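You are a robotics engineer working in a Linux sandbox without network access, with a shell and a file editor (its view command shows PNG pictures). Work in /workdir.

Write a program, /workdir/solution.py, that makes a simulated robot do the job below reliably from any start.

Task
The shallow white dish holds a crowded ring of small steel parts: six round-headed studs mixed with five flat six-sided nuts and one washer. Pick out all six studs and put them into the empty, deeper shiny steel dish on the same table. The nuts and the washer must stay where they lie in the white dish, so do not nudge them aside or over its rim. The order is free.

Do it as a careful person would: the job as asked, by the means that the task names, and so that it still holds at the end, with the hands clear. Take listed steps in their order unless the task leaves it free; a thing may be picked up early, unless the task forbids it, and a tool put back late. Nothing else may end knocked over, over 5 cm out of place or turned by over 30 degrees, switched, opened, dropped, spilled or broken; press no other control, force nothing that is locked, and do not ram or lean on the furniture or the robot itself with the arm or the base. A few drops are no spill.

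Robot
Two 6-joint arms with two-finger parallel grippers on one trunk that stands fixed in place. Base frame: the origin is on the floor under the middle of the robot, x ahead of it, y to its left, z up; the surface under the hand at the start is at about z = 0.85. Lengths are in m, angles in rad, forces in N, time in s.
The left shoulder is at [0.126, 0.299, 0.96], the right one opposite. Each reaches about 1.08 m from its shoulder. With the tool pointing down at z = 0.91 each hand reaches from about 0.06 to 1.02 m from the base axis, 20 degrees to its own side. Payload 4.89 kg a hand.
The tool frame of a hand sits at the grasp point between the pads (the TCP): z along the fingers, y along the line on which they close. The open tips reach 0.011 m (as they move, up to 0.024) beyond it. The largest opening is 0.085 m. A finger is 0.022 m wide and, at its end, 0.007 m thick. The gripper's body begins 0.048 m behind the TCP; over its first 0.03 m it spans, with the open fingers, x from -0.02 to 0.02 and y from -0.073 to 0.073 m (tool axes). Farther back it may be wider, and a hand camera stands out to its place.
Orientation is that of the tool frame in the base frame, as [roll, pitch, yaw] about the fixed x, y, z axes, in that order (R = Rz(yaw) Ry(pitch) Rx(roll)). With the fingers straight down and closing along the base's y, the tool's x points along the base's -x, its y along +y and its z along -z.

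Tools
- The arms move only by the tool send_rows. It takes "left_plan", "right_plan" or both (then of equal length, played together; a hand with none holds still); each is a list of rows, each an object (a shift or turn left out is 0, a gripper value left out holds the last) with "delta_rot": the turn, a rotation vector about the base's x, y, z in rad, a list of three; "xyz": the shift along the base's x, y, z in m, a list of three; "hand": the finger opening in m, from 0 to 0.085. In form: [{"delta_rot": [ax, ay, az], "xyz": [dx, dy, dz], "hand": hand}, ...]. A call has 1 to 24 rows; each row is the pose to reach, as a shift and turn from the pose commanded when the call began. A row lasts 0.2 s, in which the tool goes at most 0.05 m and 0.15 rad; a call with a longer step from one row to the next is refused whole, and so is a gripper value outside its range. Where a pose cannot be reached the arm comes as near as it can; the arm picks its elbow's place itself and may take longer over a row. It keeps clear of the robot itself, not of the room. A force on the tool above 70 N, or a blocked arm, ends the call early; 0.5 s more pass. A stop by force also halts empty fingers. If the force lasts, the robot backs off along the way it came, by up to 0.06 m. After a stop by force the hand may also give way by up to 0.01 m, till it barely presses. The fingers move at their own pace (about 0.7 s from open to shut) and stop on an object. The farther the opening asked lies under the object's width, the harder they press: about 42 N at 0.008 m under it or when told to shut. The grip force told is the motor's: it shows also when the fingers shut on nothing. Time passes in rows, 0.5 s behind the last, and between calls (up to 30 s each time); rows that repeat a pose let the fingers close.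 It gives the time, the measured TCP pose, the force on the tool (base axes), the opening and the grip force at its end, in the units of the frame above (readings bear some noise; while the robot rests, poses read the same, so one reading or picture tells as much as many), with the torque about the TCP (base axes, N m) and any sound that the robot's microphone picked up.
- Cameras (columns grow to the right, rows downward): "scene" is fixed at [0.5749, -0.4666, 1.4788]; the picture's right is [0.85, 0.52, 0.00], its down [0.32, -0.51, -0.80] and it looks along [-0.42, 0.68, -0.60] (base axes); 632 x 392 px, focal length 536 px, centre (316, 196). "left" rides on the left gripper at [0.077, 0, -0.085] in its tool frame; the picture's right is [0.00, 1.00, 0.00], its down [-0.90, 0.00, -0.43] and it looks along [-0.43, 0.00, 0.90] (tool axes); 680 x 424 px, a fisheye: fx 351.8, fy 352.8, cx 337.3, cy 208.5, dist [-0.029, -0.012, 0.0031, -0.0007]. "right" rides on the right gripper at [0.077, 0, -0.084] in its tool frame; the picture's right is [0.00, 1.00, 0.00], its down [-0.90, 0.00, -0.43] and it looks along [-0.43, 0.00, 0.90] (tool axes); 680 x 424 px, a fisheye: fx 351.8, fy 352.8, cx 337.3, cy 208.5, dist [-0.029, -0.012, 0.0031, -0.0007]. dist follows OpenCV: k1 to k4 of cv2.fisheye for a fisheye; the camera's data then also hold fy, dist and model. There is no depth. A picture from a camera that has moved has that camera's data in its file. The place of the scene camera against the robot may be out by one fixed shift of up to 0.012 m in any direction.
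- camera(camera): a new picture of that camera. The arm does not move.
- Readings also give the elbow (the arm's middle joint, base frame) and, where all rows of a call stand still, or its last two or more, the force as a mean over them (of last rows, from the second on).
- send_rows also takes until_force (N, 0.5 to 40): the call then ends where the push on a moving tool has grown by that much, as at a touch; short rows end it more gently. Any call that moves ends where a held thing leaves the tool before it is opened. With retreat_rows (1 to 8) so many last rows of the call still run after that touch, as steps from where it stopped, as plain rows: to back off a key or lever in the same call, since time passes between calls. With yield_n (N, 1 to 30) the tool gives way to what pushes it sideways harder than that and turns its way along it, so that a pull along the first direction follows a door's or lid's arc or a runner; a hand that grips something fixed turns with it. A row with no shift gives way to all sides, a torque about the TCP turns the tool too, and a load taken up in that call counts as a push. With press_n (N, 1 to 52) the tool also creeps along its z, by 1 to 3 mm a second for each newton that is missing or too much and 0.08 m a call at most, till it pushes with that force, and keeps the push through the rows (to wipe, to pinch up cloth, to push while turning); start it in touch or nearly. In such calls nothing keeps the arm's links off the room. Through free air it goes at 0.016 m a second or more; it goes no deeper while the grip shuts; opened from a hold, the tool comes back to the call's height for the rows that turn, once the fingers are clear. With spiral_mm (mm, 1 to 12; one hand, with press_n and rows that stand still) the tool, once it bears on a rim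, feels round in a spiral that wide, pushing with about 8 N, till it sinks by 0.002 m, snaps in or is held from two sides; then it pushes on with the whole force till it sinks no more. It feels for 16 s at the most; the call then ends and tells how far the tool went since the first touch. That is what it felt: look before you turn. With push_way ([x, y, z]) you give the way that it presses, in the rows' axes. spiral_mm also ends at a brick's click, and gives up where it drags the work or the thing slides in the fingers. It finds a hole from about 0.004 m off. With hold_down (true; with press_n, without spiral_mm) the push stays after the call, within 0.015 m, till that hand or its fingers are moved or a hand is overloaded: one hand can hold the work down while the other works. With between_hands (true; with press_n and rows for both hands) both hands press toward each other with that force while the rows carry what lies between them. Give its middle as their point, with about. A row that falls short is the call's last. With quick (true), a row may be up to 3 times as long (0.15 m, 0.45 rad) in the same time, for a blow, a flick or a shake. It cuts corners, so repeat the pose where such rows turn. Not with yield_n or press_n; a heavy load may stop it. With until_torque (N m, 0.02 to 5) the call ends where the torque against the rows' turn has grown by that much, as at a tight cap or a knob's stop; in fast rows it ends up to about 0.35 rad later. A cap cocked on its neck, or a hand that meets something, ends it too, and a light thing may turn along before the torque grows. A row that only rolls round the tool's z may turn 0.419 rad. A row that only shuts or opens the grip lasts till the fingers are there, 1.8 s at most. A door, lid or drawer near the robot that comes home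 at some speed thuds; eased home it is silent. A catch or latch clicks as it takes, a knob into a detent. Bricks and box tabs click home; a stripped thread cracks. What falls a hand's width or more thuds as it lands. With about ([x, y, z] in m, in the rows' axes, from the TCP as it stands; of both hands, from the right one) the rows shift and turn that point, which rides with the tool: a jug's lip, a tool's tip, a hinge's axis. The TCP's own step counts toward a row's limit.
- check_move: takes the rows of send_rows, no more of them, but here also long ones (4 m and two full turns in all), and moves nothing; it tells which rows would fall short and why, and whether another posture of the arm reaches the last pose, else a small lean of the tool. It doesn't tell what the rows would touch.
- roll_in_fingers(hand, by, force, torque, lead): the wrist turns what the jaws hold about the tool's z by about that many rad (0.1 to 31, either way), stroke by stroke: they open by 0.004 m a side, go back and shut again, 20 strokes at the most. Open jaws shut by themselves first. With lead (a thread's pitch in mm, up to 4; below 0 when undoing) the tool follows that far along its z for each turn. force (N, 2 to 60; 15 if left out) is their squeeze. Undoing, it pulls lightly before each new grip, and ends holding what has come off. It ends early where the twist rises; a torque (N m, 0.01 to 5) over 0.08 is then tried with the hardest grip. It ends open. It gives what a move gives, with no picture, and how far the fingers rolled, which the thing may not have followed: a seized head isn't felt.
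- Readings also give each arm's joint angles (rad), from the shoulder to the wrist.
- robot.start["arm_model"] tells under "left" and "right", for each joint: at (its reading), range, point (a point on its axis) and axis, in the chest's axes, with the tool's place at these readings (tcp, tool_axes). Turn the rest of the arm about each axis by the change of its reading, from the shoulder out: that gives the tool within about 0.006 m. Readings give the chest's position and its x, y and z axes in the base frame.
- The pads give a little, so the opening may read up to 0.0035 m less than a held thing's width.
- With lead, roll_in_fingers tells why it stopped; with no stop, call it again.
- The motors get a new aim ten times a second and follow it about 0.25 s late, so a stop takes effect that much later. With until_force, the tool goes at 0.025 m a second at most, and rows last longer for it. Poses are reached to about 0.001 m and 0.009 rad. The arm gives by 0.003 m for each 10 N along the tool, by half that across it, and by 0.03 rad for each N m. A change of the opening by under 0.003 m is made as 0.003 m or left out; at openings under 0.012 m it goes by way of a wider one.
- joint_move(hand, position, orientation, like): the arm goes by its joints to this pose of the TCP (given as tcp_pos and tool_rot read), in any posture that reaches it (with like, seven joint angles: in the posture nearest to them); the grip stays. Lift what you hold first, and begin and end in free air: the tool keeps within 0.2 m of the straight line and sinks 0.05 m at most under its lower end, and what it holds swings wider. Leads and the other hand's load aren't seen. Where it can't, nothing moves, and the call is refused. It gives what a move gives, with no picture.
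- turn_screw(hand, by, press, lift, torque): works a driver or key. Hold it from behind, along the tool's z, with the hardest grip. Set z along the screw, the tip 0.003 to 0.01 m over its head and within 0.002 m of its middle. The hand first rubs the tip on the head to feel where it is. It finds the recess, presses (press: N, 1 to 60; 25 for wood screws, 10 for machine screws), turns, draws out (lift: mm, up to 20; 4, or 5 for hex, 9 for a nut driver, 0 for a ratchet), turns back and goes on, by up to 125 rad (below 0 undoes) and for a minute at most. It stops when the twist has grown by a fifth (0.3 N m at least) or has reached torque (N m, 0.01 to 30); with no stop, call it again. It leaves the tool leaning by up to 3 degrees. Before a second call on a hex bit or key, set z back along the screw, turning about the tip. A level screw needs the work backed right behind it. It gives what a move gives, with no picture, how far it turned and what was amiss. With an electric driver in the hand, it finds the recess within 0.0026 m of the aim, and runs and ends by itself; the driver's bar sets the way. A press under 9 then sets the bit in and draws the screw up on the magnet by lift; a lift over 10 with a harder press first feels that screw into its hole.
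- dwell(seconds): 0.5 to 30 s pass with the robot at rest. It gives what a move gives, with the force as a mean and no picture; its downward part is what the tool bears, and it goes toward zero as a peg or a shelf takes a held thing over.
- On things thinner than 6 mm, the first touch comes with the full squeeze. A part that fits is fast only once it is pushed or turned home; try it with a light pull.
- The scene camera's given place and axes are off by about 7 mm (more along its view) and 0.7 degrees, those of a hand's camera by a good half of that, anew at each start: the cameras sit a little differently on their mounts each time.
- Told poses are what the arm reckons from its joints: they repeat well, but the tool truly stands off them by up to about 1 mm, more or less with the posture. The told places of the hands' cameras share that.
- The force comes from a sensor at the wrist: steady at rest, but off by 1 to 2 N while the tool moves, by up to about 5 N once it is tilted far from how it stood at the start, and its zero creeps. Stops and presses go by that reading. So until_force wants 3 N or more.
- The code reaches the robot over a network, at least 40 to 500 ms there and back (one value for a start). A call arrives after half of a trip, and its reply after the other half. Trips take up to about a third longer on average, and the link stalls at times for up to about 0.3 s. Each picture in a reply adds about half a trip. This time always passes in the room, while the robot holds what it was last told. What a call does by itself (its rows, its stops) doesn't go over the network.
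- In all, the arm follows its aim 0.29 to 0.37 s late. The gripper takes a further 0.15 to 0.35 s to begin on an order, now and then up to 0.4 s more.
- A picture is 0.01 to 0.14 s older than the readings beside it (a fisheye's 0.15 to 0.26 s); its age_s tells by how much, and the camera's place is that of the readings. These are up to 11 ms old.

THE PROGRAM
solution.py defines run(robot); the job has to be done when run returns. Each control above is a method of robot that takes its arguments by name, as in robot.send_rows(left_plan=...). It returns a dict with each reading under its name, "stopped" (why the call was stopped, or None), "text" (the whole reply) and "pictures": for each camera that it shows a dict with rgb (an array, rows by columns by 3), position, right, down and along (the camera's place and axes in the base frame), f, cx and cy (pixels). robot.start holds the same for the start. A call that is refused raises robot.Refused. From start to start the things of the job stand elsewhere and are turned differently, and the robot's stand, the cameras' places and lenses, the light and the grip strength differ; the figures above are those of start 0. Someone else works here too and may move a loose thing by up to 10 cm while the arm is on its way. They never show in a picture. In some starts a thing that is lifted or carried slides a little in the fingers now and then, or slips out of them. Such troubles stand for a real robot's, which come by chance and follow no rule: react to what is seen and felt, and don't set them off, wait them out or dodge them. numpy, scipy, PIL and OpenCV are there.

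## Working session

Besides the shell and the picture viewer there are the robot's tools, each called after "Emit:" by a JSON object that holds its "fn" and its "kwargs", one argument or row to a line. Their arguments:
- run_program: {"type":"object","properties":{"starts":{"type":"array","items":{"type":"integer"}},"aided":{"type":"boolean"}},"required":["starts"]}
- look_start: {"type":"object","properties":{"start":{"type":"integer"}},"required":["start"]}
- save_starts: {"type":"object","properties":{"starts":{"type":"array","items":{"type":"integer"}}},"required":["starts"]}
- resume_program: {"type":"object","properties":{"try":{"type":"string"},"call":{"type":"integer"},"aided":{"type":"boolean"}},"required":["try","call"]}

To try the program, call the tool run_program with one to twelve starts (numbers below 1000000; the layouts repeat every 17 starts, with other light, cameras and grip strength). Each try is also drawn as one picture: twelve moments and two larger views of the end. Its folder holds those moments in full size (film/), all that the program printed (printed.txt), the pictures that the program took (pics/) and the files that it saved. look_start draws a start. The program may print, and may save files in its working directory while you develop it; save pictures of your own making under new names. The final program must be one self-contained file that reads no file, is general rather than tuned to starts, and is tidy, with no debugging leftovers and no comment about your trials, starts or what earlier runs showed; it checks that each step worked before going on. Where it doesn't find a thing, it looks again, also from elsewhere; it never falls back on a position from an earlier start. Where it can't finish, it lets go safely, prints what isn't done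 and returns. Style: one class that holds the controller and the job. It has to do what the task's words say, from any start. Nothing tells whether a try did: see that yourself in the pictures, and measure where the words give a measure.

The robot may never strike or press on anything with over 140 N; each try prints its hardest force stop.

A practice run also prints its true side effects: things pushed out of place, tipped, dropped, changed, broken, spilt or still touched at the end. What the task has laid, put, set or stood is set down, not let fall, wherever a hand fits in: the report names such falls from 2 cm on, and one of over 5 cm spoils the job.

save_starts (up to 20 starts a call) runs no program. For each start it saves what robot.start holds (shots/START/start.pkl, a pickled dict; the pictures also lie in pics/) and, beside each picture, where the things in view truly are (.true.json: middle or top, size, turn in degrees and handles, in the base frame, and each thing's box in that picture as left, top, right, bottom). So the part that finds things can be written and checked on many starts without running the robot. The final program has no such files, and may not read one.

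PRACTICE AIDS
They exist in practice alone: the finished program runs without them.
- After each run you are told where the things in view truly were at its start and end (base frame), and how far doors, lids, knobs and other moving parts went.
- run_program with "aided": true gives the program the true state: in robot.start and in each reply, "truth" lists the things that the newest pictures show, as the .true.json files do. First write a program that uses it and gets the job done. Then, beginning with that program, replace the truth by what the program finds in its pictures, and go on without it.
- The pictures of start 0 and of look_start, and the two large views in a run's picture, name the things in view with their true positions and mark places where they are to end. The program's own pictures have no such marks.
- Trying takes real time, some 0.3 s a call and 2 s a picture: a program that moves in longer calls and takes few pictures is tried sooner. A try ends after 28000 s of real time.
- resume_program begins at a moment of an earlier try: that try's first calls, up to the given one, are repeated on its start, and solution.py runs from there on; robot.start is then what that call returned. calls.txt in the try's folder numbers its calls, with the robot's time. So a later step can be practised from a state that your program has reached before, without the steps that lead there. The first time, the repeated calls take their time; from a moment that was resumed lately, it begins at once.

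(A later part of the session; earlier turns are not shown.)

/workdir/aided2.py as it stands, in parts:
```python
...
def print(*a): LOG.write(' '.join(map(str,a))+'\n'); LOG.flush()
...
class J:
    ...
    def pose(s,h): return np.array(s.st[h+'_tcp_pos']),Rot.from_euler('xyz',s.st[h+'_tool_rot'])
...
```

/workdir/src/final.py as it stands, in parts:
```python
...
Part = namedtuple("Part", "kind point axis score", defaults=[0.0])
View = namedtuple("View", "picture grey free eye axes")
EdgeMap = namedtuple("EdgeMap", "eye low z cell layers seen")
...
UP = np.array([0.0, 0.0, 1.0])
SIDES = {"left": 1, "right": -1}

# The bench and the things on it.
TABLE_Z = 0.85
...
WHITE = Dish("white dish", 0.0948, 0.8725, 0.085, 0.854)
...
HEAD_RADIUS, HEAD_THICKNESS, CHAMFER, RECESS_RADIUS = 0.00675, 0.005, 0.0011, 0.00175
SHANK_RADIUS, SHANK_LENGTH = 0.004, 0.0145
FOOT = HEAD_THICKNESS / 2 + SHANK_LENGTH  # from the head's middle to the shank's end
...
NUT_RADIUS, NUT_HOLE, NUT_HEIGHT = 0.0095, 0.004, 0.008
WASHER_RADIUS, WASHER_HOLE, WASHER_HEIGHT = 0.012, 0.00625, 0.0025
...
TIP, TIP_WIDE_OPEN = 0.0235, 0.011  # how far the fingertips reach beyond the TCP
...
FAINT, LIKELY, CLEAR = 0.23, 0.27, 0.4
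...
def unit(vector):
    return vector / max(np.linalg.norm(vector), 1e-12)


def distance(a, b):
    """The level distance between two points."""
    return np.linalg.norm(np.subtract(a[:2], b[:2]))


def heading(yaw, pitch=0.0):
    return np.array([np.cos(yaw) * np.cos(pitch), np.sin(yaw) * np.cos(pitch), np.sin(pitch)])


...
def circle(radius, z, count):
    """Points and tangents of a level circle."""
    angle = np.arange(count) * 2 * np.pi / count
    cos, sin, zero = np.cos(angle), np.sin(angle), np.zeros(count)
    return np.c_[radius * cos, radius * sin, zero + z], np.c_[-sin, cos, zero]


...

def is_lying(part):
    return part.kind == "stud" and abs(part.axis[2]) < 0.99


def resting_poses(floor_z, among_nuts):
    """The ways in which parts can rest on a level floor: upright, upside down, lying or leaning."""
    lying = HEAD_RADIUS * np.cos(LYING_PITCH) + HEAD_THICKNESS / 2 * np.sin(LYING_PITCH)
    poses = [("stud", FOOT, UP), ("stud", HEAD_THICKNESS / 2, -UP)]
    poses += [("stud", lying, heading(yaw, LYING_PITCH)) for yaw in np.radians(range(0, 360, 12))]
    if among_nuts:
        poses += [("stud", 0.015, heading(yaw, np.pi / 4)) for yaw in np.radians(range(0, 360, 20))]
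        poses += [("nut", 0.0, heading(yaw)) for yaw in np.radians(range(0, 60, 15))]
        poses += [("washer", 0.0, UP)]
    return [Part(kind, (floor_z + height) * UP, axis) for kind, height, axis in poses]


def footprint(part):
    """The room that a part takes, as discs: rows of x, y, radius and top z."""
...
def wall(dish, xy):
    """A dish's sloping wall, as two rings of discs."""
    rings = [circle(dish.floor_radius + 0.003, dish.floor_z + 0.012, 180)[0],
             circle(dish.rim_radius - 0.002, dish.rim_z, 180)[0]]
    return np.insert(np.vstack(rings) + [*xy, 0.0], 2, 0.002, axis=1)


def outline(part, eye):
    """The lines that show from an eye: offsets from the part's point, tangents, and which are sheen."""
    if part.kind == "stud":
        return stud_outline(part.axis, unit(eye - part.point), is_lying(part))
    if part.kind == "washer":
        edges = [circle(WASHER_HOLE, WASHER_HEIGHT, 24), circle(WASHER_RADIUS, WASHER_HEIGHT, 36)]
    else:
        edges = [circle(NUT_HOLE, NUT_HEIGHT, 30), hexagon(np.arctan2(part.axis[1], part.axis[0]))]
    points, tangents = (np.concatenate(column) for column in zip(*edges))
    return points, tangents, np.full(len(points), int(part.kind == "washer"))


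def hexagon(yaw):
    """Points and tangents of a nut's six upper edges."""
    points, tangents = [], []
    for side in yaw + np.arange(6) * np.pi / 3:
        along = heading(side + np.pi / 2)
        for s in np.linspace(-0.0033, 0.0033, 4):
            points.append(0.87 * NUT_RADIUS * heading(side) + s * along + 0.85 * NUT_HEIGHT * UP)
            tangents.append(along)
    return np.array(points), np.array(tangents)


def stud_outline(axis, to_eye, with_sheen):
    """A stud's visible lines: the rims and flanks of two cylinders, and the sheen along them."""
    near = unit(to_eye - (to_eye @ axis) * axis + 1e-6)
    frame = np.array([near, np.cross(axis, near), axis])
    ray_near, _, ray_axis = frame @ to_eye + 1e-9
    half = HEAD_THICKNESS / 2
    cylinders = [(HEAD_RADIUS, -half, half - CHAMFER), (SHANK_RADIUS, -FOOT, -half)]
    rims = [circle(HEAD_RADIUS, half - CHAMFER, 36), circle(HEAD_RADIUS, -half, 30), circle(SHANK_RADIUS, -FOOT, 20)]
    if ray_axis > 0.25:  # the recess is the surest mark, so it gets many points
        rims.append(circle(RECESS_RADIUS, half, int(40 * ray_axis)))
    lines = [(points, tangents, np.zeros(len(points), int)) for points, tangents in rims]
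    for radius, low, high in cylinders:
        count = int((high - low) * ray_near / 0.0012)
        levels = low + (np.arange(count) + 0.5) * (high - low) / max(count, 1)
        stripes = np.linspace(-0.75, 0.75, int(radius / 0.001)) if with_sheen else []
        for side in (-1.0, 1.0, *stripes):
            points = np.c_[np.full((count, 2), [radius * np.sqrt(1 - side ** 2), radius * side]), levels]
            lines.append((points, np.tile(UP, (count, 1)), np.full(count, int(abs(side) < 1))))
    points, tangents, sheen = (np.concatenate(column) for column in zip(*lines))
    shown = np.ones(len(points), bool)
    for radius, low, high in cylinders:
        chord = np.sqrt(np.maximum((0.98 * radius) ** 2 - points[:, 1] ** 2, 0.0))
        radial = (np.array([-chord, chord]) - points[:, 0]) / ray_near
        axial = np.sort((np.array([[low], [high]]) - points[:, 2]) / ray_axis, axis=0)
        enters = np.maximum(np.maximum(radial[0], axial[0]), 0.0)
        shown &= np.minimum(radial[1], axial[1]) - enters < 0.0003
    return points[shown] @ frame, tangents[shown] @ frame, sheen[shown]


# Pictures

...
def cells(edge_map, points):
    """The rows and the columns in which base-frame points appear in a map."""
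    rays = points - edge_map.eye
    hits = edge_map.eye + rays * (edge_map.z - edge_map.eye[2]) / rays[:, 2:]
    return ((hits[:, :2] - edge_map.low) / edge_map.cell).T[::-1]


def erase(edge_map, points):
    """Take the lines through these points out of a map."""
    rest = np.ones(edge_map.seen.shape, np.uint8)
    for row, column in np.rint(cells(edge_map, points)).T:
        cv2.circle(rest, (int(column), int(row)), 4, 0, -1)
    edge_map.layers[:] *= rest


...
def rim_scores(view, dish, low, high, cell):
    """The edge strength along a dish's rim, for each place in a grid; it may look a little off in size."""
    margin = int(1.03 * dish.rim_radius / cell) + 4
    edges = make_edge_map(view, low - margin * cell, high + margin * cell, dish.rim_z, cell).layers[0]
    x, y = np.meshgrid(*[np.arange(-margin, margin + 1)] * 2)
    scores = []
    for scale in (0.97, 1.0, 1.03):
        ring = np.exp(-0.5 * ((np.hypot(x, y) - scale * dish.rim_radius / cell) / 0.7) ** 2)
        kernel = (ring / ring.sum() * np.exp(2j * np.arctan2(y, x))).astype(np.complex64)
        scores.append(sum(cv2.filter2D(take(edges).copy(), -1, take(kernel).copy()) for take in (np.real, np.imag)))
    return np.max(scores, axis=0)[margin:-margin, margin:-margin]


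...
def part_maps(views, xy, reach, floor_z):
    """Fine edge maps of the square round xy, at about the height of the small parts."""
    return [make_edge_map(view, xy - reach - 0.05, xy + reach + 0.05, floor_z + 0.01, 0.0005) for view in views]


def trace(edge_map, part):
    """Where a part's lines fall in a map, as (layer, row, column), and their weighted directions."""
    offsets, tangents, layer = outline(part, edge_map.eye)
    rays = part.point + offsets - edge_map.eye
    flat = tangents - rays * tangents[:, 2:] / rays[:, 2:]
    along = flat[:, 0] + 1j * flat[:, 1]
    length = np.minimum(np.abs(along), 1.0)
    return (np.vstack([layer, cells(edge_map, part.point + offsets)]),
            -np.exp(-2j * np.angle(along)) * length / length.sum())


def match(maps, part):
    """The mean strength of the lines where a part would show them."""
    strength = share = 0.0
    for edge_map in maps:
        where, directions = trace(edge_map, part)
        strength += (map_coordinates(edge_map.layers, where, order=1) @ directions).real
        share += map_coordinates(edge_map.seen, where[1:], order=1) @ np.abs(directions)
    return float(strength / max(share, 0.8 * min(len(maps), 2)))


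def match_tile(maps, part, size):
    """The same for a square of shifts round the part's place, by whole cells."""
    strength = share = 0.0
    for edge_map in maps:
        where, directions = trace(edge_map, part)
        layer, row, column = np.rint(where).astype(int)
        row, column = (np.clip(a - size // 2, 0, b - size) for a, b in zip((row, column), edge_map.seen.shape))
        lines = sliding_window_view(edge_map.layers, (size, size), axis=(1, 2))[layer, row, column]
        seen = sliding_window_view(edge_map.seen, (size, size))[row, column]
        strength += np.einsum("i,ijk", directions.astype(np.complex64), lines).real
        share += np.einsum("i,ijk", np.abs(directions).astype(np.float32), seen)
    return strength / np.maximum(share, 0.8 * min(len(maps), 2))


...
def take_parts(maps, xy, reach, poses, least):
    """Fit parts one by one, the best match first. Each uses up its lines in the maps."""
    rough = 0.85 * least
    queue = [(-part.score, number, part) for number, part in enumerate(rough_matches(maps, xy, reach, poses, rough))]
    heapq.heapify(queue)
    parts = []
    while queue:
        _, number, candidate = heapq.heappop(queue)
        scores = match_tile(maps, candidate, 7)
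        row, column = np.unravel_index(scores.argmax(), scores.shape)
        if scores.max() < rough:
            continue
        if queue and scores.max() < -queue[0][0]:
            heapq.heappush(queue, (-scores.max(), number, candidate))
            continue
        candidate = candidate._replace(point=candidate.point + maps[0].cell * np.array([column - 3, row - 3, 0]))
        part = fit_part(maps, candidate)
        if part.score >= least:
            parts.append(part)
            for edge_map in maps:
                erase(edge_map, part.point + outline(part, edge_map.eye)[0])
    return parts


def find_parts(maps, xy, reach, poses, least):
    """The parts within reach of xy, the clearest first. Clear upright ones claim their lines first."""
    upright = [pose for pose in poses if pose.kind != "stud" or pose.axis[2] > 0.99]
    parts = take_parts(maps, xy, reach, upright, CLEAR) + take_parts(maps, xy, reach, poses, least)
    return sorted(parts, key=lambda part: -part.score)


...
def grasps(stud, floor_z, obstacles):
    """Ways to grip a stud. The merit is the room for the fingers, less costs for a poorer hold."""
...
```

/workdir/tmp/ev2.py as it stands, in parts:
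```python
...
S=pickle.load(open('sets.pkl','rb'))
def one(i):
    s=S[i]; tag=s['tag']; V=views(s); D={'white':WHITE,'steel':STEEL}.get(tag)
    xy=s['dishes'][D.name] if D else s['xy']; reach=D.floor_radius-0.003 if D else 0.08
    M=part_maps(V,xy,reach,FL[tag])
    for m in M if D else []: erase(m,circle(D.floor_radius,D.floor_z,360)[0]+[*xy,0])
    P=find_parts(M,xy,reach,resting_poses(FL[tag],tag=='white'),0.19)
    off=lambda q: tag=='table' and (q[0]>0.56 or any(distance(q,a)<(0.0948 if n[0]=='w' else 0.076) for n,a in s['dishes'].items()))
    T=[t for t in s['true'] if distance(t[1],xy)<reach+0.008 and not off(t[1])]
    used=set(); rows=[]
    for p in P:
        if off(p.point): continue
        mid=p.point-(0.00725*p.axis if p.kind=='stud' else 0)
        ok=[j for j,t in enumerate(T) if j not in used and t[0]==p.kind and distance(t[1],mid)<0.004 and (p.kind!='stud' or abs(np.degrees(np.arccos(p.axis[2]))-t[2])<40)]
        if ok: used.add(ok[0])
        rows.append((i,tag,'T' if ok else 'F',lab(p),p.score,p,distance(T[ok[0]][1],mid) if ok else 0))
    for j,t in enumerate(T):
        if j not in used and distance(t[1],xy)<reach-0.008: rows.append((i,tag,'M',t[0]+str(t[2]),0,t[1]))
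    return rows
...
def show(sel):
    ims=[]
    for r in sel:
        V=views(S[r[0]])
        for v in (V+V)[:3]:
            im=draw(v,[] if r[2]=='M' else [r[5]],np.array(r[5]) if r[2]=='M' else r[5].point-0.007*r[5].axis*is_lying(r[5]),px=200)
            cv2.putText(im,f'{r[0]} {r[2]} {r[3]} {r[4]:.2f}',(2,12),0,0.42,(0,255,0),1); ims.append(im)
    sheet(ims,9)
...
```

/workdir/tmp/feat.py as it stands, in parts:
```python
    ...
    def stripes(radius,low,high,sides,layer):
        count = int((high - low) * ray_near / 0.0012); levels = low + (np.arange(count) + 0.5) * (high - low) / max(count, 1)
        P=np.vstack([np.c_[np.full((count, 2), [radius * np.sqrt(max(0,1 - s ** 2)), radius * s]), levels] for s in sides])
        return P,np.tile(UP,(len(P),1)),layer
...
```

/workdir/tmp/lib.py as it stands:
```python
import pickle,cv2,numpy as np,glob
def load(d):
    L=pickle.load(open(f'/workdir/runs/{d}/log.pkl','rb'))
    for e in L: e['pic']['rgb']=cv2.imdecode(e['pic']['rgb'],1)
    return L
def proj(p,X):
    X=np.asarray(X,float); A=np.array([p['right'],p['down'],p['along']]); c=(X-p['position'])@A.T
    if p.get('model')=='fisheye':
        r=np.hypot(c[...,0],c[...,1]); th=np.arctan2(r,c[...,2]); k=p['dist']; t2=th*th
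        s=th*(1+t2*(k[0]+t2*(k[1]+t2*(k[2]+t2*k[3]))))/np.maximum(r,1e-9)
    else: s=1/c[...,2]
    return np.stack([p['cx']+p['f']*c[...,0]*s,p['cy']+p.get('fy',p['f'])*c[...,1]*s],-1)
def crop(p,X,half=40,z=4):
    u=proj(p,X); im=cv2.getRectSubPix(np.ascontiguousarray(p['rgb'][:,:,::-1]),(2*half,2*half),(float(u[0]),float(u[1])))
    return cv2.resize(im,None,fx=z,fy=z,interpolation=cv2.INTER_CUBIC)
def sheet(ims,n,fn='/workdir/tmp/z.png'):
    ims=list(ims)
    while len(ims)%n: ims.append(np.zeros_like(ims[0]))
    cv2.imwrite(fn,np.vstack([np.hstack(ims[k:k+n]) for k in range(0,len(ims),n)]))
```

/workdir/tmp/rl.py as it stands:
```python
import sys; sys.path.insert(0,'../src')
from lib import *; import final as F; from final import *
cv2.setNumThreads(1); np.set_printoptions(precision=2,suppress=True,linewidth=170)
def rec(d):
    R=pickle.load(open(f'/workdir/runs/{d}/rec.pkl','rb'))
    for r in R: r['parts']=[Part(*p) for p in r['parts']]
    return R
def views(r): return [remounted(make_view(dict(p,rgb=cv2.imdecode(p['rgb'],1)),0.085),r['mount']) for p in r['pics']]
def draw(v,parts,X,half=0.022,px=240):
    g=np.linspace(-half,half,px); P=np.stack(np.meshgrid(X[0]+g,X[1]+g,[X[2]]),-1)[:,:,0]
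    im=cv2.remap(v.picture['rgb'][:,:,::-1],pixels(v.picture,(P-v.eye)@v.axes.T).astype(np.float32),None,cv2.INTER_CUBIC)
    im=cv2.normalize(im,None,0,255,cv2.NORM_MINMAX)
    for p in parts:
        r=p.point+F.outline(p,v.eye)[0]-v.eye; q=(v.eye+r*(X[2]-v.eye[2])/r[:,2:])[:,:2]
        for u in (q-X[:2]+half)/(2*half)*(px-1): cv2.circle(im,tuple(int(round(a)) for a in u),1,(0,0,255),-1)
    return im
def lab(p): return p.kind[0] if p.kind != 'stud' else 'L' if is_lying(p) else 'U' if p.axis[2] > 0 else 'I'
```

View /workdir/tmp/z.png

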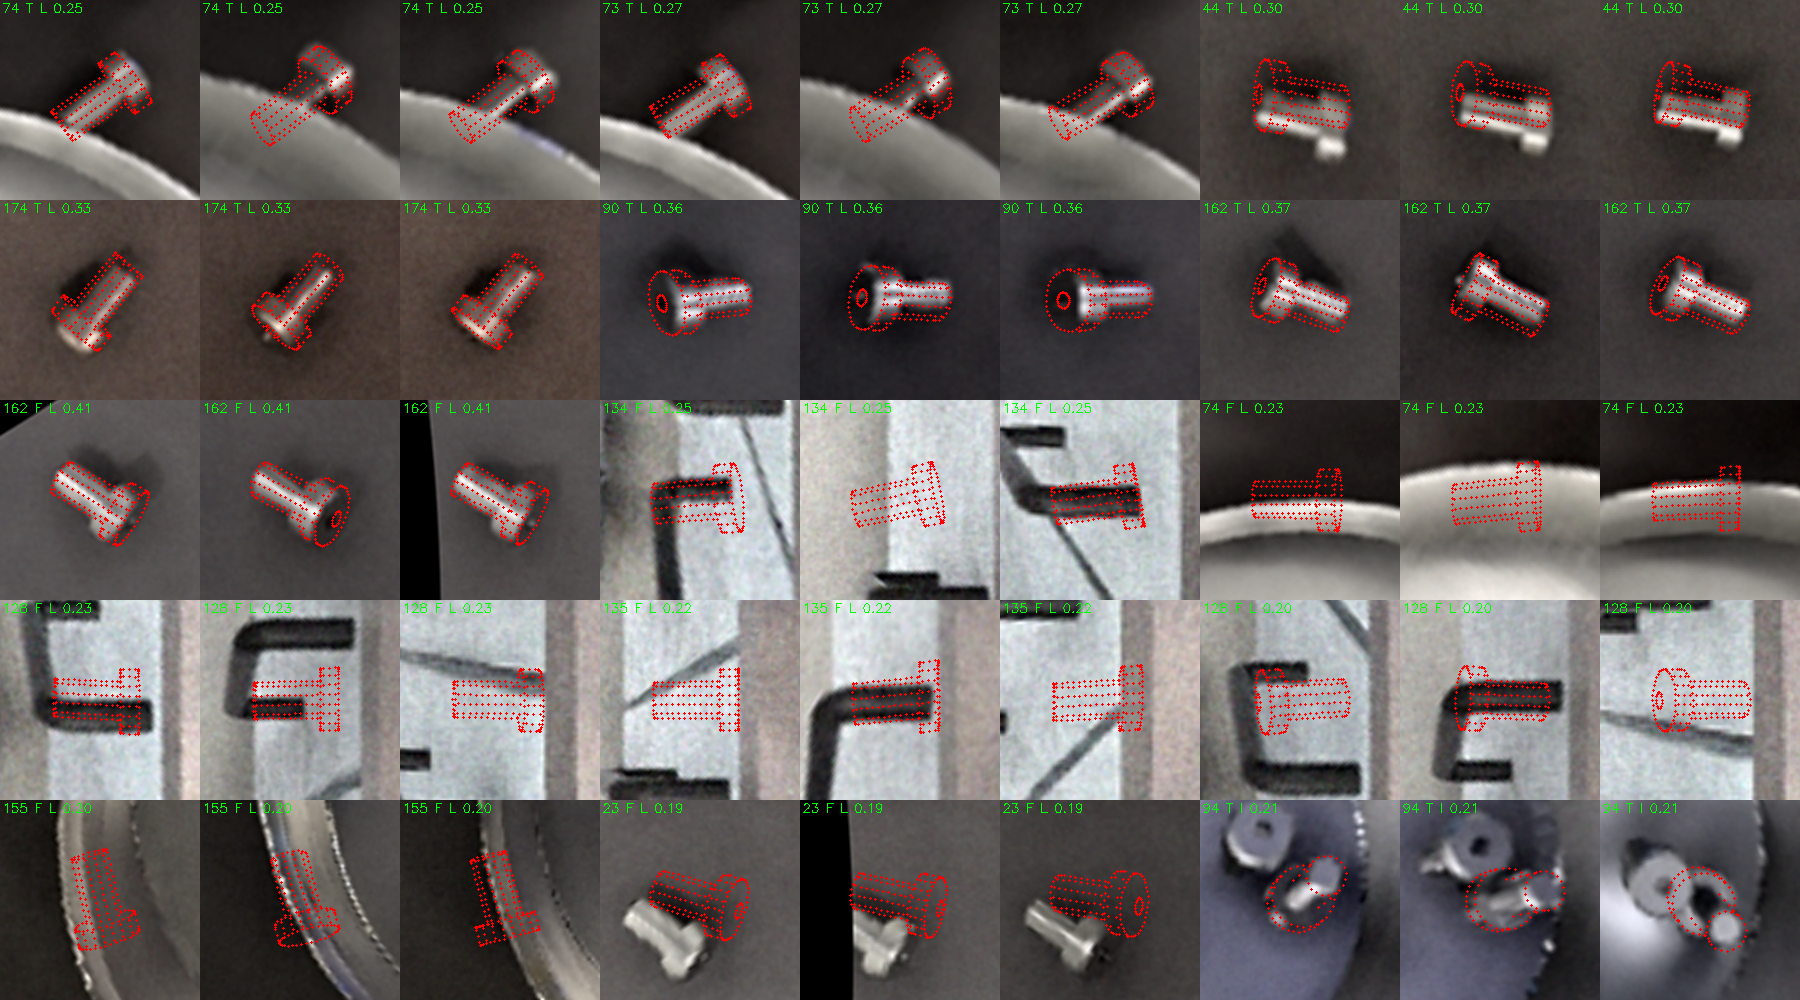

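```bash
cd /workdir; cp src/final.py src/final_v1.py; python - <<'E'
import re
s=open('src/final.py').read()
a=s.index('def outline(part, eye):'); b=s.index('def hexagon(yaw):')
s=s[:a]+'''def line(points, tangents, layer=EDGE, weight=1.0):
    return Outline(points, tangents, np.full(len(points), layer), np.full(len(points), weight))


def joined(lines):
    return Outline(*(np.concatenate(column) for column in zip(*lines)))


def outline(part, eye):
    """The lines of a part that show from an eye."""
    if part.kind == "stud":
        return stud_outline(part, unit(eye - part.point))
    if part.kind == "washer":
        return joined(line(*circle(radius, WASHER_HEIGHT, 30), SHEEN) for radius in (WASHER_HOLE, WASHER_RADIUS))
    return joined([line(*circle(NUT_HOLE, NUT_HEIGHT, 30)), line(*hexagon(np.arctan2(part.axis[1], part.axis[0])))])


'''+s[b:]
a=s.index('def stud_outline('); b=s.index('# Pictures')
s=s[:a]+'''def stripes(radius, low, high, sides, step):
    """Points and tangents of lines along a cylinder that is seen from +x; its flanks are sides -1 and 1."""
    count = int((high - low) / step)
    levels = low + (np.arange(count) + 0.5) * (high - low) / max(count, 1)
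    points = [[radius * np.sqrt(1 - side ** 2), radius * side, z] for side in sides for z in levels]
    return np.reshape(points, (-1, 3)), np.tile(UP, (len(points), 1))


def stud_outline(stud, to_eye):
    """A stud's visible lines: the rims and flanks of two cylinders, and the sheen along them."""
    near = unit(to_eye - (to_eye @ stud.axis) * stud.axis + 1e-6)
    frame = np.array([near, np.cross(stud.axis, near), stud.axis])
    ray_near, _, ray_axis = frame @ to_eye + 1e-9
    half, step = HEAD_THICKNESS / 2, 0.0012 / abs(ray_near)
    cylinders = [(HEAD_RADIUS, -half, half - CHAMFER), (SHANK_RADIUS, -FOOT, -half)]
    lines = [line(*circle(HEAD_RADIUS, half - CHAMFER, 36)), line(*circle(HEAD_RADIUS, -half, 30))]
    lines += [line(*stripes(*cylinder, (-1, 1), step)) for cylinder in cylinders]
    # The end that faces the eye is the surest mark.
    foot_weight = 1 + 3 * max(-ray_axis, 0.0)
    lines += [line(*circle(SHANK_RADIUS, -FOOT, 20), EDGE, foot_weight)]
    if ray_axis > 0.25:
        lines += [line(*circle(RECESS_RADIUS, half, 16), EDGE, 2.5 * ray_axis)]
    if not is_upright(stud):
        lines += [line(*circle(SHANK_RADIUS, -FOOT, 20), SHEEN, foot_weight)]
    if is_lying(stud):
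        lines += [line(*stripes(*cylinder, np.linspace(-0.75, 0.75, int(cylinder[0] / 0.001)), step), SHEEN)
                  for cylinder in cylinders]
        # A sheen that runs on past the ends belongs to something longer, such as a dish's wall.
        lines += [line(*stripes(SHANK_RADIUS, end, end + 0.009, (-0.8, 0, 0.8), 1.5 * step), SHEEN, -2.5)
                  for end in (-FOOT - 0.012, half + 0.004)]
    points, tangents, layers, weights = joined(lines)
    shown = np.ones(len(points), bool)
    for radius, low, high in cylinders:
        chord = np.sqrt(np.maximum((0.98 * radius) ** 2 - points[:, 1] ** 2, 0.0))
        radial = (np.array([-chord, chord]) - points[:, 0]) / ray_near
        axial = np.sort((np.array([[low], [high]]) - points[:, 2]) / ray_axis, axis=0)
        enters = np.maximum(np.maximum(radial[0], axial[0]), 0.0)
        shown &= np.minimum(radial[1], axial[1]) - enters < 0.0003
    return Outline(points[shown] @ frame, tangents[shown] @ frame, layers[shown], weights[shown])


'''+s[b:]
s=s.replace('''View = namedtuple(''','''Outline = namedtuple("Outline", "offsets tangents layers weights")
View = namedtuple(''',1)
s=s.replace('''SIDES = {"left": 1, "right": -1}
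''','''SIDES = {"left": 1, "right": -1}
EDGE, SHEEN = 0, 1  # the layers of an edge map
''',1)
s=s.replace('''def is_lying(part):
''','''def is_upright(part):
    return part.kind != "stud" or part.axis[2] > 0.99


def is_lying(part):
''',1)
s=s.replace('''    offsets, tangents, layer = outline(part, edge_map.eye)
''','''    offsets, tangents, layers, weights = outline(part, edge_map.eye)
''',1)
s=s.replace('''    length = np.minimum(np.abs(along), 1.0)
    return (np.vstack([layer, cells(edge_map, part.point + offsets)]),
            -np.exp(-2j * np.angle(along)) * length / length.sum())
''','''    weights = weights * np.minimum(np.abs(along), 1.0)
    return (np.vstack([layers, cells(edge_map, part.point + offsets)]),
            (-np.exp(-2j * np.angle(along)) * weights / weights[weights > 0].sum()).astype(np.complex64))
''',1)
s=s.replace('''        share += map_coordinates(edge_map.seen, where[1:], order=1) @ np.abs(directions)
''','''        share += map_coordinates(edge_map.seen, where[1:], order=1).mean()
''',1)
s=s.replace('''        seen = sliding_window_view(edge_map.seen, (size, size))[row, column]
        strength += np.einsum("i,ijk", directions.astype(np.complex64), lines).real
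        share += np.einsum("i,ijk", np.abs(directions).astype(np.float32), seen)
''','''        strength += np.tensordot(directions, lines, 1).real
        share += sliding_window_view(edge_map.seen, (size, size))[row, column].mean(axis=0)
''',1)
s=s.replace('''                erase(edge_map, part.point + outline(part, edge_map.eye)[0])
''','''                lines = outline(part, edge_map.eye)
                erase(edge_map, part.point + lines.offsets[lines.weights > 0])
''',1)
s=s.replace('''    upright = [pose for pose in poses if pose.kind != "stud" or pose.axis[2] > 0.99]
''','''    upright = [pose for pose in poses if is_upright(pose)]
''',1)
s=s.replace(".layers[0]\n",".layers[EDGE]\n",1)
s=s.replace('''        poses += [("stud", 0.015, heading(yaw, np.pi / 4)) for yaw in np.radians(range(0, 360, 20))]
''','''        poses += [("stud", height, heading(yaw, pitch)) for height, pitch in ((0.012, 0.53), (0.015, 0.79))
                  for yaw in np.radians(range(0, 360, 15))]
''',1)
open('src/final.py','w').write(s)
E
cd tmp; export OMP_NUM_THREADS=1 OPENBLAS_NUM_THREADS=1; python - <<'E'
import re
s=open('ev2.py').read()
s=s.replace("q[0]>0.56 or","q[0]>0.56 or q[0]<0.2 or").replace("0.19)","0.17)")
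open('ev2.py','w').write(s)
s=open('rl.py').read()
s=s.replace("r=p.point+F.outline(p,v.eye)[0]-v.eye","o=F.outline(p,v.eye); r=p.point+o.offsets[o.weights>0]-v.eye")
open('rl.py','w').write(s)
E
cat > t.py <<'E'
from ev2 import *
import time
old=pickle.load(open('rows.pkl','rb'))
print([(r[0],np.round(r[5].point,4),np.round(np.arcsin(r[5].axis[2]),2)) for r in old if r[1:4]==('white','T','L') and abs(r[5].axis[2])>0.35])
for i in (160,129,180,44):
    t=time.time(); R=one(i); print(i,round(time.time()-t,1),[(r[2],r[3],round(r[4],2)) for r in R])
E
python t.py
```

```text
[(25, array([ 0.4 , -0.05,  0.87]), np.float64(0.89)), (161, array([ 0.48, -0.04,  0.87]), np.float64(0.91)), (169, array([0.49, 0.14, 0.87]), np.float64(0.71)), (180, array([0.42, 0.25, 0.87]), np.float64(0.72)), (181, array([0.43, 0.25, 0.87]), np.float64(0.72))]
160 13.6 [('T', 'n', np.float64(1.0)), ('T', 'n', np.float64(0.86)), ('T', 'n', np.float64(0.84)), ('T', 'n', np.float64(0.73)), ('T', 'L', np.float64(0.54)), ('T', 'L', np.float64(0.46)), ('T', 'w', np.float64(0.46)), ('T', 'L', np.float64(0.4)), ('T', 'n', np.float64(0.37)), ('T', 'L', np.float64(0.27)), ('F', 'w', np.float64(0.18))]
129 18.1 [('T', 'n', np.float64(0.85)), ('T', 'n', np.float64(0.85)), ('T', 'n', np.float64(0.82)), ('T', 'n', np.float64(0.81)), ('T', 'n', np.float64(0.8)), ('T', 'U', np.float64(0.59)), ('T', 'w', np.float64(0.35)), ('T', 'L', np.float64(0.25))]
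180 14.2 [('T', 'n', np.float64(0.7)), ('T', 'n', np.float64(0.66)), ('T', 'n', np.float64(0.63)), ('T', 'n', np.float64(0.6)), ('T', 'n', np.float64(0.59)), ('T', 'L', np.float64(0.47)), ('T', 'L', np.float64(0.44)), ('T', 'L', np.float64(0.38)), ('T', 'w', np.float64(0.37)), ('T', 'L', np.float64(0.24)), ('F', 'L', np.float64(0.18)), ('F', 'w', np.float64(0.17))]
44 4.8 [('T', 'L', np.float64(0.49)), ('T', 'L', np.float64(0.33)), ('F', 'I', np.float64(0.22))]
```

```bash
cd /workdir/tmp; export OMP_NUM_THREADS=1 OPENBLAS_NUM_THREADS=1; cp rows.pkl rows_v1.pkl; time python ev2.py
```

```text
Still running in the background as job /tmp/bash_jobs.1000/f70f1d200b16 (pid 3464).
```

```bash
cat /tmp/bash_jobs.1000/f70f1d200b16/stdout /tmp/bash_jobs.1000/f70f1d200b16/stderr
```

```text
white T U 157 [0.48 0.5  0.51 0.52 0.55] med 0.77 err [0.87 2.27]
white T L 79 [0.23 0.24 0.25 0.25 0.26] med 0.44 err [0.88 2.64]
white T n 305 [0.31 0.37 0.57 0.57 0.58] med 0.81 err [0.82 1.89]
white T w 61 [0.27 0.29 0.31 0.31 0.32] med 0.41 err [0.88 2.5 ]
white F L 20 [0.23 0.22 0.22 0.19 0.19]
white F I 2 [0.27 0.19]
white F w 119 [0.24 0.24 0.22 0.22 0.22]
table T U 16 [0.76 0.77 0.81 0.82 0.86] med 0.91 err [0.78 1.26]
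table T L 38 [0.25 0.26 0.33 0.37 0.39] med 0.44 err [1.06 2.67]
table T I 5 [0.47 0.48 0.48 0.51 0.52] med 0.48 err [1.21 1.51]
table F U 24 [0.21 0.2  0.2  0.19 0.19]
table F L 318 [0.34 0.32 0.31 0.29 0.26]
table F I 7 [0.22 0.19 0.19 0.18 0.18]
steel T U 81 [0.17 0.32 0.39 0.43 0.43] med 0.63 err [0.8  2.08]
steel T L 3 [0.42 0.47 0.49] med 0.47 err [0.95 1.73]
steel T I 4 [0.21 0.21 0.26 0.27] med 0.24 err [1.1  1.36]
steel F U 7 [0.22 0.22 0.2  0.19 0.19]
steel F L 4 [0.21 0.19 0.18 0.17]
steel F I 1 [0.3]
miss []

real	12m50.906s
user	25m14.152s
sys	0m7.967s
```

```bash
cd /workdir/tmp; export OMP_NUM_THREADS=1 OPENBLAS_NUM_THREADS=1; cat > d.py <<'E'
from ev2 import *
rows=pickle.load(open('rows.pkl','rb'))
def top(key,n,sg): return sorted([r for r in rows if r[1:4]==key],key=lambda r:sg*r[4])[:n]
sel=top(('white','T','L'),3,1)+top(('white','F','L'),3,-1)+top(('table','F','L'),6,-1)+top(('steel','T','U'),2,1)+top(('steel','T','I'),1,1)+top(('steel','F','I'),1,-1)+top(('white','F','I'),1,-1)+top(('steel','F','U'),1,-1)
show(sel)
print(np.round([r[4] for r in top(('white','T','L'),20,1)],2), np.round([r[4] for r in top(('table','F','L'),20,-1)],2))
E
python d.py
```

```text
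[0.23 0.24 0.25 0.25 0.26 0.26 0.27 0.27 0.28 0.29 0.32 0.33 0.34 0.34 0.35 0.35 0.35 0.36 0.36 0.36] [0.34 0.32 0.31 0.29 0.26 0.26 0.25 0.25 0.25 0.24 0.24 0.24 0.24 0.24 0.24 0.24 0.23 0.23 0.23 0.23]
```

View /workdir/tmp/z.png

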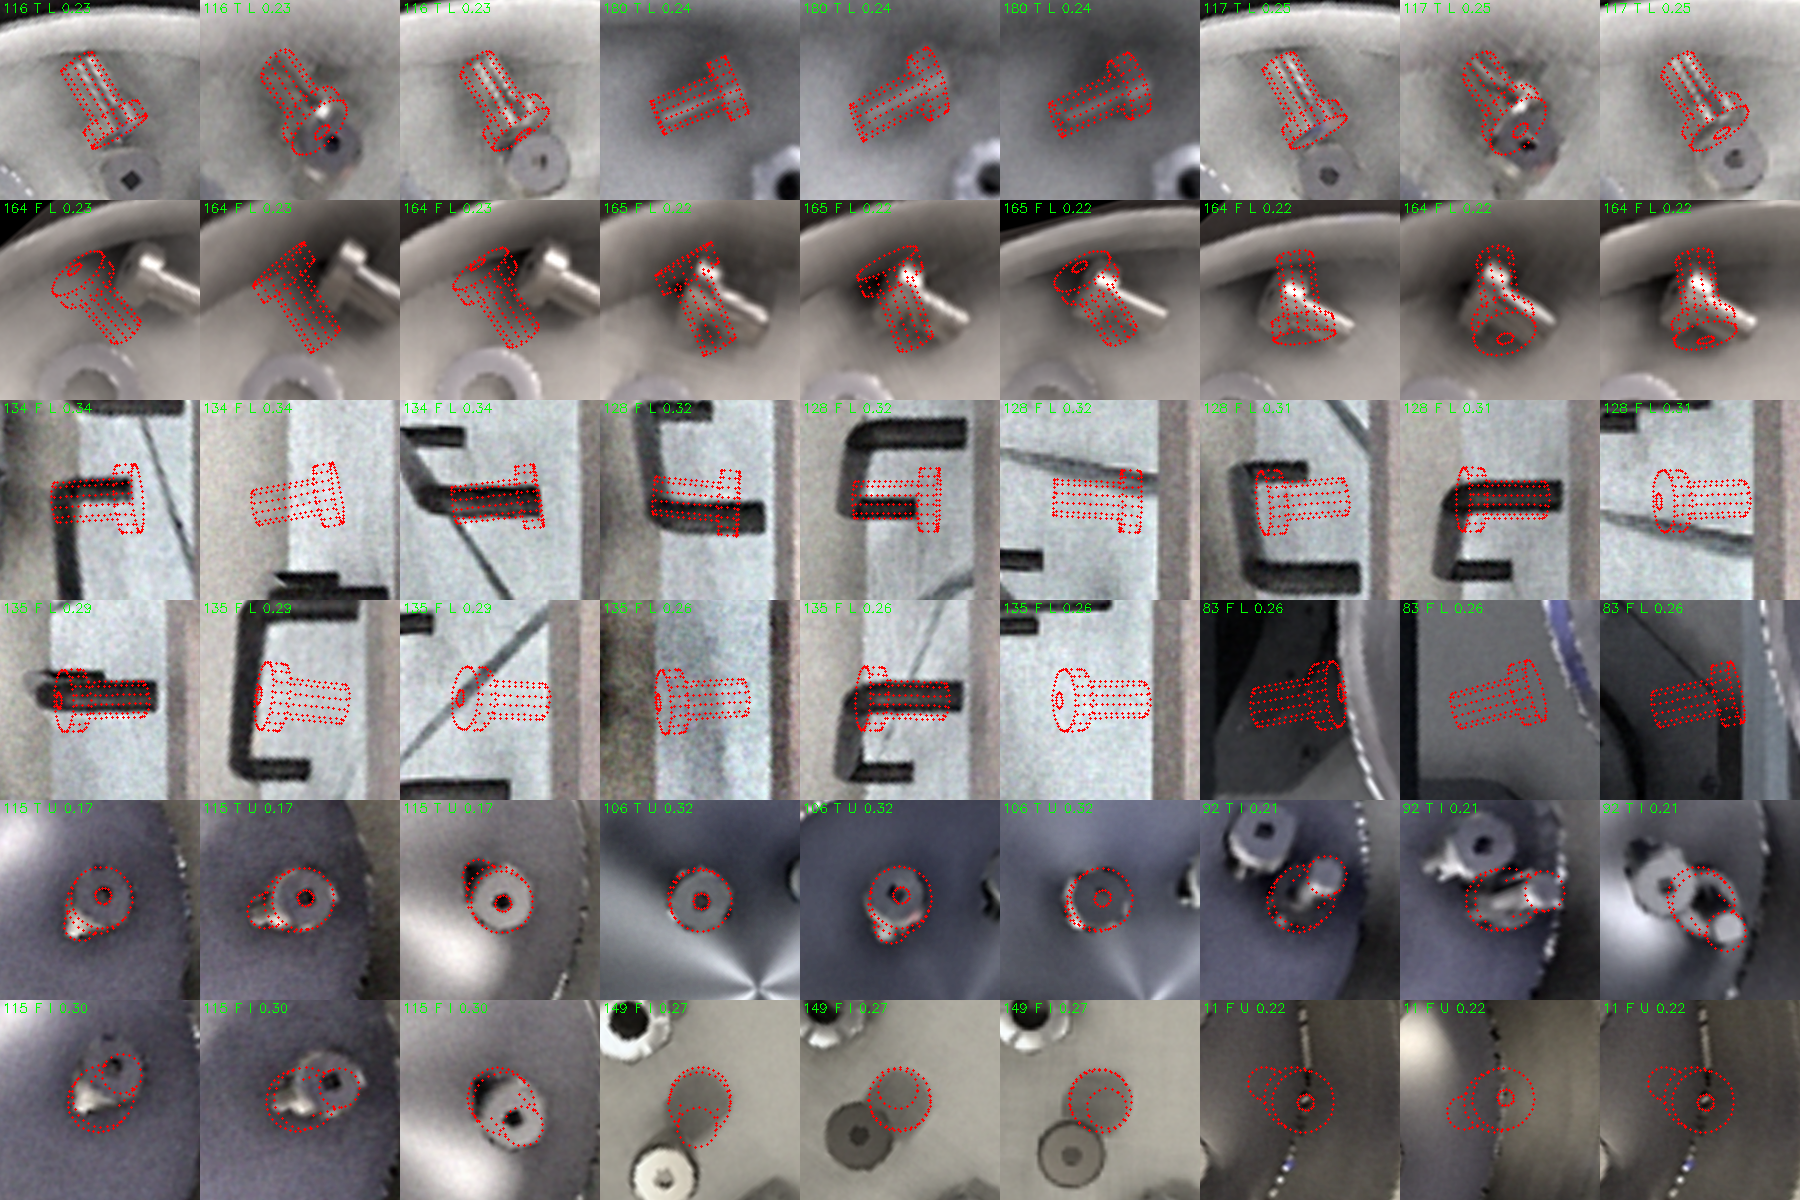

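```bash
cd /workdir/tmp; export OMP_NUM_THREADS=1 OPENBLAS_NUM_THREADS=1; cat > d.py <<'E'
from ev2 import *
import json,glob
rows=pickle.load(open('rows.pkl','rb'))
R=sorted([r for r in rows if r[1:3]==('table','F')],key=lambda r:-r[4])[:40]
print([(S[r[0]]['run'][4:],r[3],round(float(r[4]),2),int(r[5].point[0]*1e3)) for r in R])
print('dish x', sorted({(s['run'][4:],round(float(s['dishes']['white dish'][0]),2),round(float(s['dishes'].get('steel dish',[0])[0]),2)) for s in S if s['tag']=='white'}))
E
python d.py; ls ../shots | head -30; python - <<'E'
import json
d=json.load(open('/workdir/shots/0/pics/000_scene.true.json')) if __import__('os').path.exists('/workdir/shots/0/pics/000_scene.true.json') else None
print(str(d)[:2500])
E
```

```text
[('start15', 'L', 0.34, 260), ('start15', 'L', 0.32, 264), ('start15', 'L', 0.31, 251), ('start15', 'L', 0.29, 252), ('start15', 'L', 0.26, 251), ('start13', 'L', 0.26, 213), ('start12', 'L', 0.25, 352), ('start14', 'L', 0.25, 256), ('start15', 'L', 0.25, 253), ('start15', 'L', 0.24, 260), ('start14', 'L', 0.24, 246), ('start15', 'L', 0.24, 251), ('start12', 'L', 0.24, 383), ('start14', 'L', 0.24, 439), ('start13', 'L', 0.24, 214), ('start16', 'L', 0.24, 527), ('start13', 'L', 0.23, 213), ('start12', 'L', 0.23, 220), ('start13', 'L', 0.23, 212), ('start14', 'L', 0.23, 255), ('start16', 'L', 0.23, 533), ('start13', 'L', 0.23, 203), ('start16', 'L', 0.23, 539), ('start14', 'L', 0.23, 245), ('start13', 'L', 0.22, 212), ('start15', 'L', 0.22, 253), ('start13', 'L', 0.22, 213), ('start12', 'L', 0.22, 220), ('start14', 'L', 0.22, 245), ('start12', 'L', 0.22, 440), ('start14', 'L', 0.22, 258), ('start14', 'L', 0.22, 256), ('start13', 'L', 0.22, 203), ('start16', 'L', 0.22, 518), ('start15', 'L', 0.22, 252), ('start14', 'L', 0.22, 256),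 ('start13', 'L', 0.22, 212), ('start5', 'L', 0.22, 352), ('start14', 'L', 0.22, 254), ('start14', 'L', 0.22, 256)]
dish x [('start0', 0.33, 0.34), ('start1', 0.46, 0.45), ('start10', 0.38, 0.3), ('start101', 0.43, 0.45), ('start102', 0.33, 0.34), ('start103', 0.46, 0.45), ('start104', 0.42, 0.45), ('start105', 0.38, 0.38), ('start106', 0.38, 0.34), ('start107', 0.38, 0.45), ('start108', 0.38, 0.42), ('start11', 0.38, 0.33), ('start12', 0.32, 0.0), ('start12', 0.32, 0.38), ('start13', 0.38, 0.0), ('start13', 0.38, 0.29), ('start14', 0.43, 0.0), ('start14', 0.43, 0.34), ('start15', 0.43, 0.0), ('start15', 0.43, 0.48), ('start16', 0.43, 0.0), ('start16', 0.43, 0.46), ('start18', 0.46, 0.45), ('start2', 0.42, 0.45), ('start3', 0.38, 0.37), ('start30', 0.38, 0.29), ('start4', 0.38, 0.34), ('start5', 0.38, 0.0), ('start5', 0.38, 0.45), ('start6', 0.38, 0.43), ('start7', 0.38, 0.34), ('start8', 0.47, 0.45), ('start9', 0.43, 0.48)]
0
1
10
11
12
13
14
15
16
2
3
4
5
6
7
8
9
{'time_s': 0.0, 'things': [{'name': 'steel stud', 'centre': [0.33, 0.29, 0.864], 'size': [0.014, 0.013, 0.02], 'yaw': -90.0, 'tilt': 0, 'foot_top_z': [0.854, 0.873], 'box': [413, 203, 421, 214]}, {'name': 'stud dish', 'centre': [0.337, 0.028, 0.871], 'size': [0.15, 0.146, 0.042], 'yaw': -81.0, 'tilt': 0, 'foot_top_z': [0.85, 0.892], 'box': [300, 255, 403, 339]}, {'name': 'steel stud', 'centre': [0.38, 0.319, 0.864], 'size': [0.014, 0.013, 0.02], 'yaw': -90.0, 'tilt': 0, 'foot_top_z': [0.854, 0.873], 'box': [445, 203, 453, 214]}, {'name': 'steel stud', 'centre': [0.38, 0.377, 0.864], 'size': [0.014, 0.013, 0.02], 'yaw': -90.0, 'tilt': 0, 'foot_top_z': [0.854, 0.873], 'box': [456, 187, 463, 198]}, {'name': 'spare stud', 'centre': [0.33, 0.406, 0.864], 'size': [0.014, 0.013, 0.02], 'yaw': -90.0, 'tilt': 0, 'foot_top_z':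 [0.854, 0.873], 'box': [436, 172, 444, 183]}, {'name': 'spare stud', 'centre': [0.28, 0.377, 0.864], 'size': [0.014, 0.013, 0.02], 'yaw': -90.0, 'tilt': 0, 'foot_top_z': [0.854, 0.873], 'box': [407, 172, 414, 182]}, {'name': 'spare stud', 'centre': [0.28, 0.319, 0.864], 'size': [0.014, 0.013, 0.02], 'yaw': -90.0, 'tilt': 0, 'foot_top_z': [0.854, 0.873], 'box': [394, 187, 402, 198]}, {'name': 'nut', 'centre': [0.359, 0.298, 0.858], 'size': [0.019, 0.016, 0.008], 'yaw': -90.0, 'tilt': 0, 'foot_top_z': [0.854, 0.862], 'box': [427, 210, 438, 219]}, {'name': 'nut', 'centre': [0.388, 0.348, 0.858], 'size': [0.019, 0.016, 0.008], 'yaw': -90.0, 'tilt': 0, 'foot_top_z': [0.854, 0.862], 'box': [452, 200, 463, 209]}, {'name': 'nut', 'centre': [0.359, 0.398, 0.858], 'size': [0.019, 0.016, 0.008], 'yaw': -90.0, 'tilt': 0, 'foot_top_z': [0.854, 0.862], 'box': [447, 182, 457, 191]}, {'name': 'nut', 'centre': [0.301, 0.398, 0.858], 'size': [0.019, 0.016, 0.008], 'yaw': -90.0, 'tilt': 0, 'foot_top_z': [0.854, 0.862], 'box': [419, 174, 429, 182]}, {'name': 'nut', 'centre': [0.272, 0.348, 0.858], 'size': [0.019, 0.016, 0.008], 'yaw': -90.0, 'tilt': 0, 'foot_top_z': [0.854, 0.862], 'box': [395, 182, 405, 190]}, {'name': 'washer', 'centre': [0.301, 0.298, 0.855], 'size': [0.024, 0.024, 0.003], 'yaw': -90.0, 'tilt': 0, 'foot_top_z': [0.854, 0.857], 'box': [397, 201, 410, 210]}, {'name': 'bezel ring', 'centre': [0.722, 0.312, 0.961], 'size': [0.171, 0.168, 0.03], 'yaw': -90.0, 'tilt': 0, 'foot_top_z': [0.946, 0.976], 'box': [618, 206, 632, 255]}, {'name': 'round part', 'centre': [0.466, 0.741, 0.884], 'size': [0.157, 0.15, 0.06], 'yaw': -160.0, 'tilt': 0, 'foot_top_
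```

```bash
cd /workdir; python - <<'E'
s=open('src/final.py').read()
s=s.replace('''    """The parts within reach of xy, the clearest first. Clear upright ones claim their lines first."""
    upright = [pose for pose in poses if is_upright(pose)]
    parts = take_parts(maps, xy, reach, upright, CLEAR) + take_parts(maps, xy, reach, poses, least)
''','''    """The parts within reach of xy, the clearest first. Upright ones claim their lines first."""
    upright = [pose for pose in poses if is_upright(pose)]
    parts = take_parts(maps, xy, reach, upright, LIKELY) + take_parts(maps, xy, reach, poses, least)
''',1)
open('src/final.py','w').write(s)
E
cd tmp; export OMP_NUM_THREADS=1 OPENBLAS_NUM_THREADS=1; cat > d2.py <<'E'
from ev2 import *
rows=pickle.load(open('rows.pkl','rb'))
out=[]
for r in rows:
    if r[1:4]==('white','T','L'):
        s=S[r[0]]; others=[q[5] for q in rows if q[0]==r[0] and q[2]=='T' and q[3] in 'nw']
        ob=np.vstack([wall(WHITE,s['dishes']['white dish'])]+[footprint(p) for p in others])
        g=max(grasps(r[5],0.854,ob),key=lambda g:g.merit)
        out.append((round(g.merit*1e3,1),r[0],round(abs(np.sin(g.yaw-np.arctan2(r[5].axis[1],r[5].axis[0]))),2),round((g.point[2]-TIP-0.854)*1e3,1),round((g.opening-g.width)*500,1)))
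out.sort(); print([tuple(map(float,o)) for o in out[:30]]); print(np.median([o[0] for o in out]))
def up(i):
    s=S[i]; V=views(s); xy=s['dishes']['white dish']; reach=0.082
    M=part_maps(V,xy,reach,0.854)
    for m in M: erase(m,circle(0.085,0.854,360)[0]+[*xy,0])
    P=take_parts(M,xy,reach,[p for p in resting_poses(0.854,True) if is_upright(p)],0.2)
    return [(i,lab(p),round(p.score,2)) for p in P if not any(t[0]==p.kind and t[2]<20 and distance(t[1],p.point)<0.004 for t in s['true'])]
with Pool(2) as p: print(sorted(sum(p.map(up,sorted({o[1] for o in out})),[]),key=lambda a:-a[2]))
E
time python d2.py
```

```text
[(-4.1, 164.0, 1.0, 3.2, 1.5), (-3.2, 165.0, 1.0, 3.2, 1.5), (-2.8, 177.0, 1.0, 4.7, 1.5), (-2.3, 176.0, 0.98, 4.7, 1.5), (-0.4, 180.0, 0.99, 3.2, 1.5), (-0.3, 181.0, 1.0, 3.2, 2.5), (-0.1, 53.0, 1.0, 3.2, 1.5), (0.2, 38.0, 0.99, 3.2, 1.5), (0.2, 39.0, 0.98, 3.2, 2.5), (0.6, 172.0, 1.0, 3.2, 2.5), (0.6, 173.0, 0.98, 3.2, 4.0), (0.8, 160.0, 0.99, 3.2, 6.0), (0.9, 161.0, 0.99, 3.2, 6.0), (1.0, 165.0, 1.0, 3.2, 2.5), (1.1, 188.0, 1.0, 3.2, 6.0), (1.2, 189.0, 1.0, 3.2, 6.0), (1.7, 116.0, 0.16, 3.2, 6.0), (1.9, 129.0, 0.15, 3.2, 4.0), (2.0, 117.0, 0.1, 3.2, 4.0), (2.0, 118.0, 0.12, 3.2, 4.0), (2.0, 172.0, 1.0, 3.2, 4.0), (2.1, 169.0, 0.06, 3.2, 6.0), (2.1, 173.0, 1.0, 3.2, 4.0), (2.2, 184.0, 0.27, 3.2, 6.0), (2.2, 185.0, 0.25, 3.2, 6.0), (2.4, 160.0, 1.0, 3.2, 6.0), (2.4, 161.0, 1.0, 3.2, 6.0), (2.5, 176.0, 0.24, 3.2, 4.0), (2.5, 181.0, 0.06, 3.2, 6.0), (2.7, 177.0, 0.27, 3.2, 4.0)]
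4.6
[(176, 'n', np.float64(0.3)), (189, 'n', np.float64(0.29)), (45, 'n', np.float64(0.28)), (164, 'n', np.float64(0.28)), (39, 'U', np.float64(0.27)), (172, 'n', np.float64(0.27)), (46, 'n', np.float64(0.26)), (160, 'n', np.float64(0.26)), (164, 'n', np.float64(0.26)), (165, 'n', np.float64(0.26)), (169, 'n', np.float64(0.26)), (180, 'n', np.float64(0.26)), (188, 'n', np.float64(0.26)), (53, 'n', np.float64(0.25)), (67, 'w', np.float64(0.25)), (164, 'n', np.float64(0.25)), (184, 'n', np.float64(0.25)), (25, 'U', np.float64(0.24)), (160, 'n', np.float64(0.24)), (160, 'n', np.float64(0.24)), (161, 'n', np.float64(0.24)), (161, 'n', np.float64(0.24)), (180, 'n', np.float64(0.24)), (180, 'n', np.float64(0.24)), (180, 'n', np.float64(0.24)), (184, 'n', np.float64(0.24)), (46, 'n', np.float64(0.23)), (66, 'w', np.float64(0.23)), (67, 'n', np.float64(0.23)), (160, 'n', np.float64(0.23)), (173, 'n', np.float64(0.23)), (24, 'U', np.float64(0.22)), (25, 'n', np.float64(0.22)), (25, 'n', np.float64(0.22)), (53, 'w', np.float64(0.22)), (53, 'w', np.float64(0.22)), (160, 'n', np.float64(0.22)), (164, 'n', np.float64(0.22)), (164, 'w', np.float64(0.22)), (165, 'n', np.float64(0.22)), (168, 'n', np.float64(0.22)), (168, 'n', np.float64(0.22)), (172, 'w', np.float64(0.22)), (173, 'w', np.float64(0.22)), (184, 'n', np.float64(0.22)), (32, 'n', np.float64(0.21)), (32, 'n', np.float64(0.21)), (39, 'w', np.float64(0.21)), (161, 'n', np.float64(0.21)), (164, 'n', np.float64(0.21)), (165, 'n', np.float64(0.21)), (165, 'w', np.float64(0.21)), (168, 'n', np.float64(0.21)), (180, 'n', np.float64(0.21)), (169, 'w', np.float64(0.2)), (177, 'n', np.float64(0.2)), (184, 'n', np.float64(0.2)), (185, 'n', np.float64(0.2))]
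real	0m18.637s
user	0m32.166s
sys	0m0.880s
```

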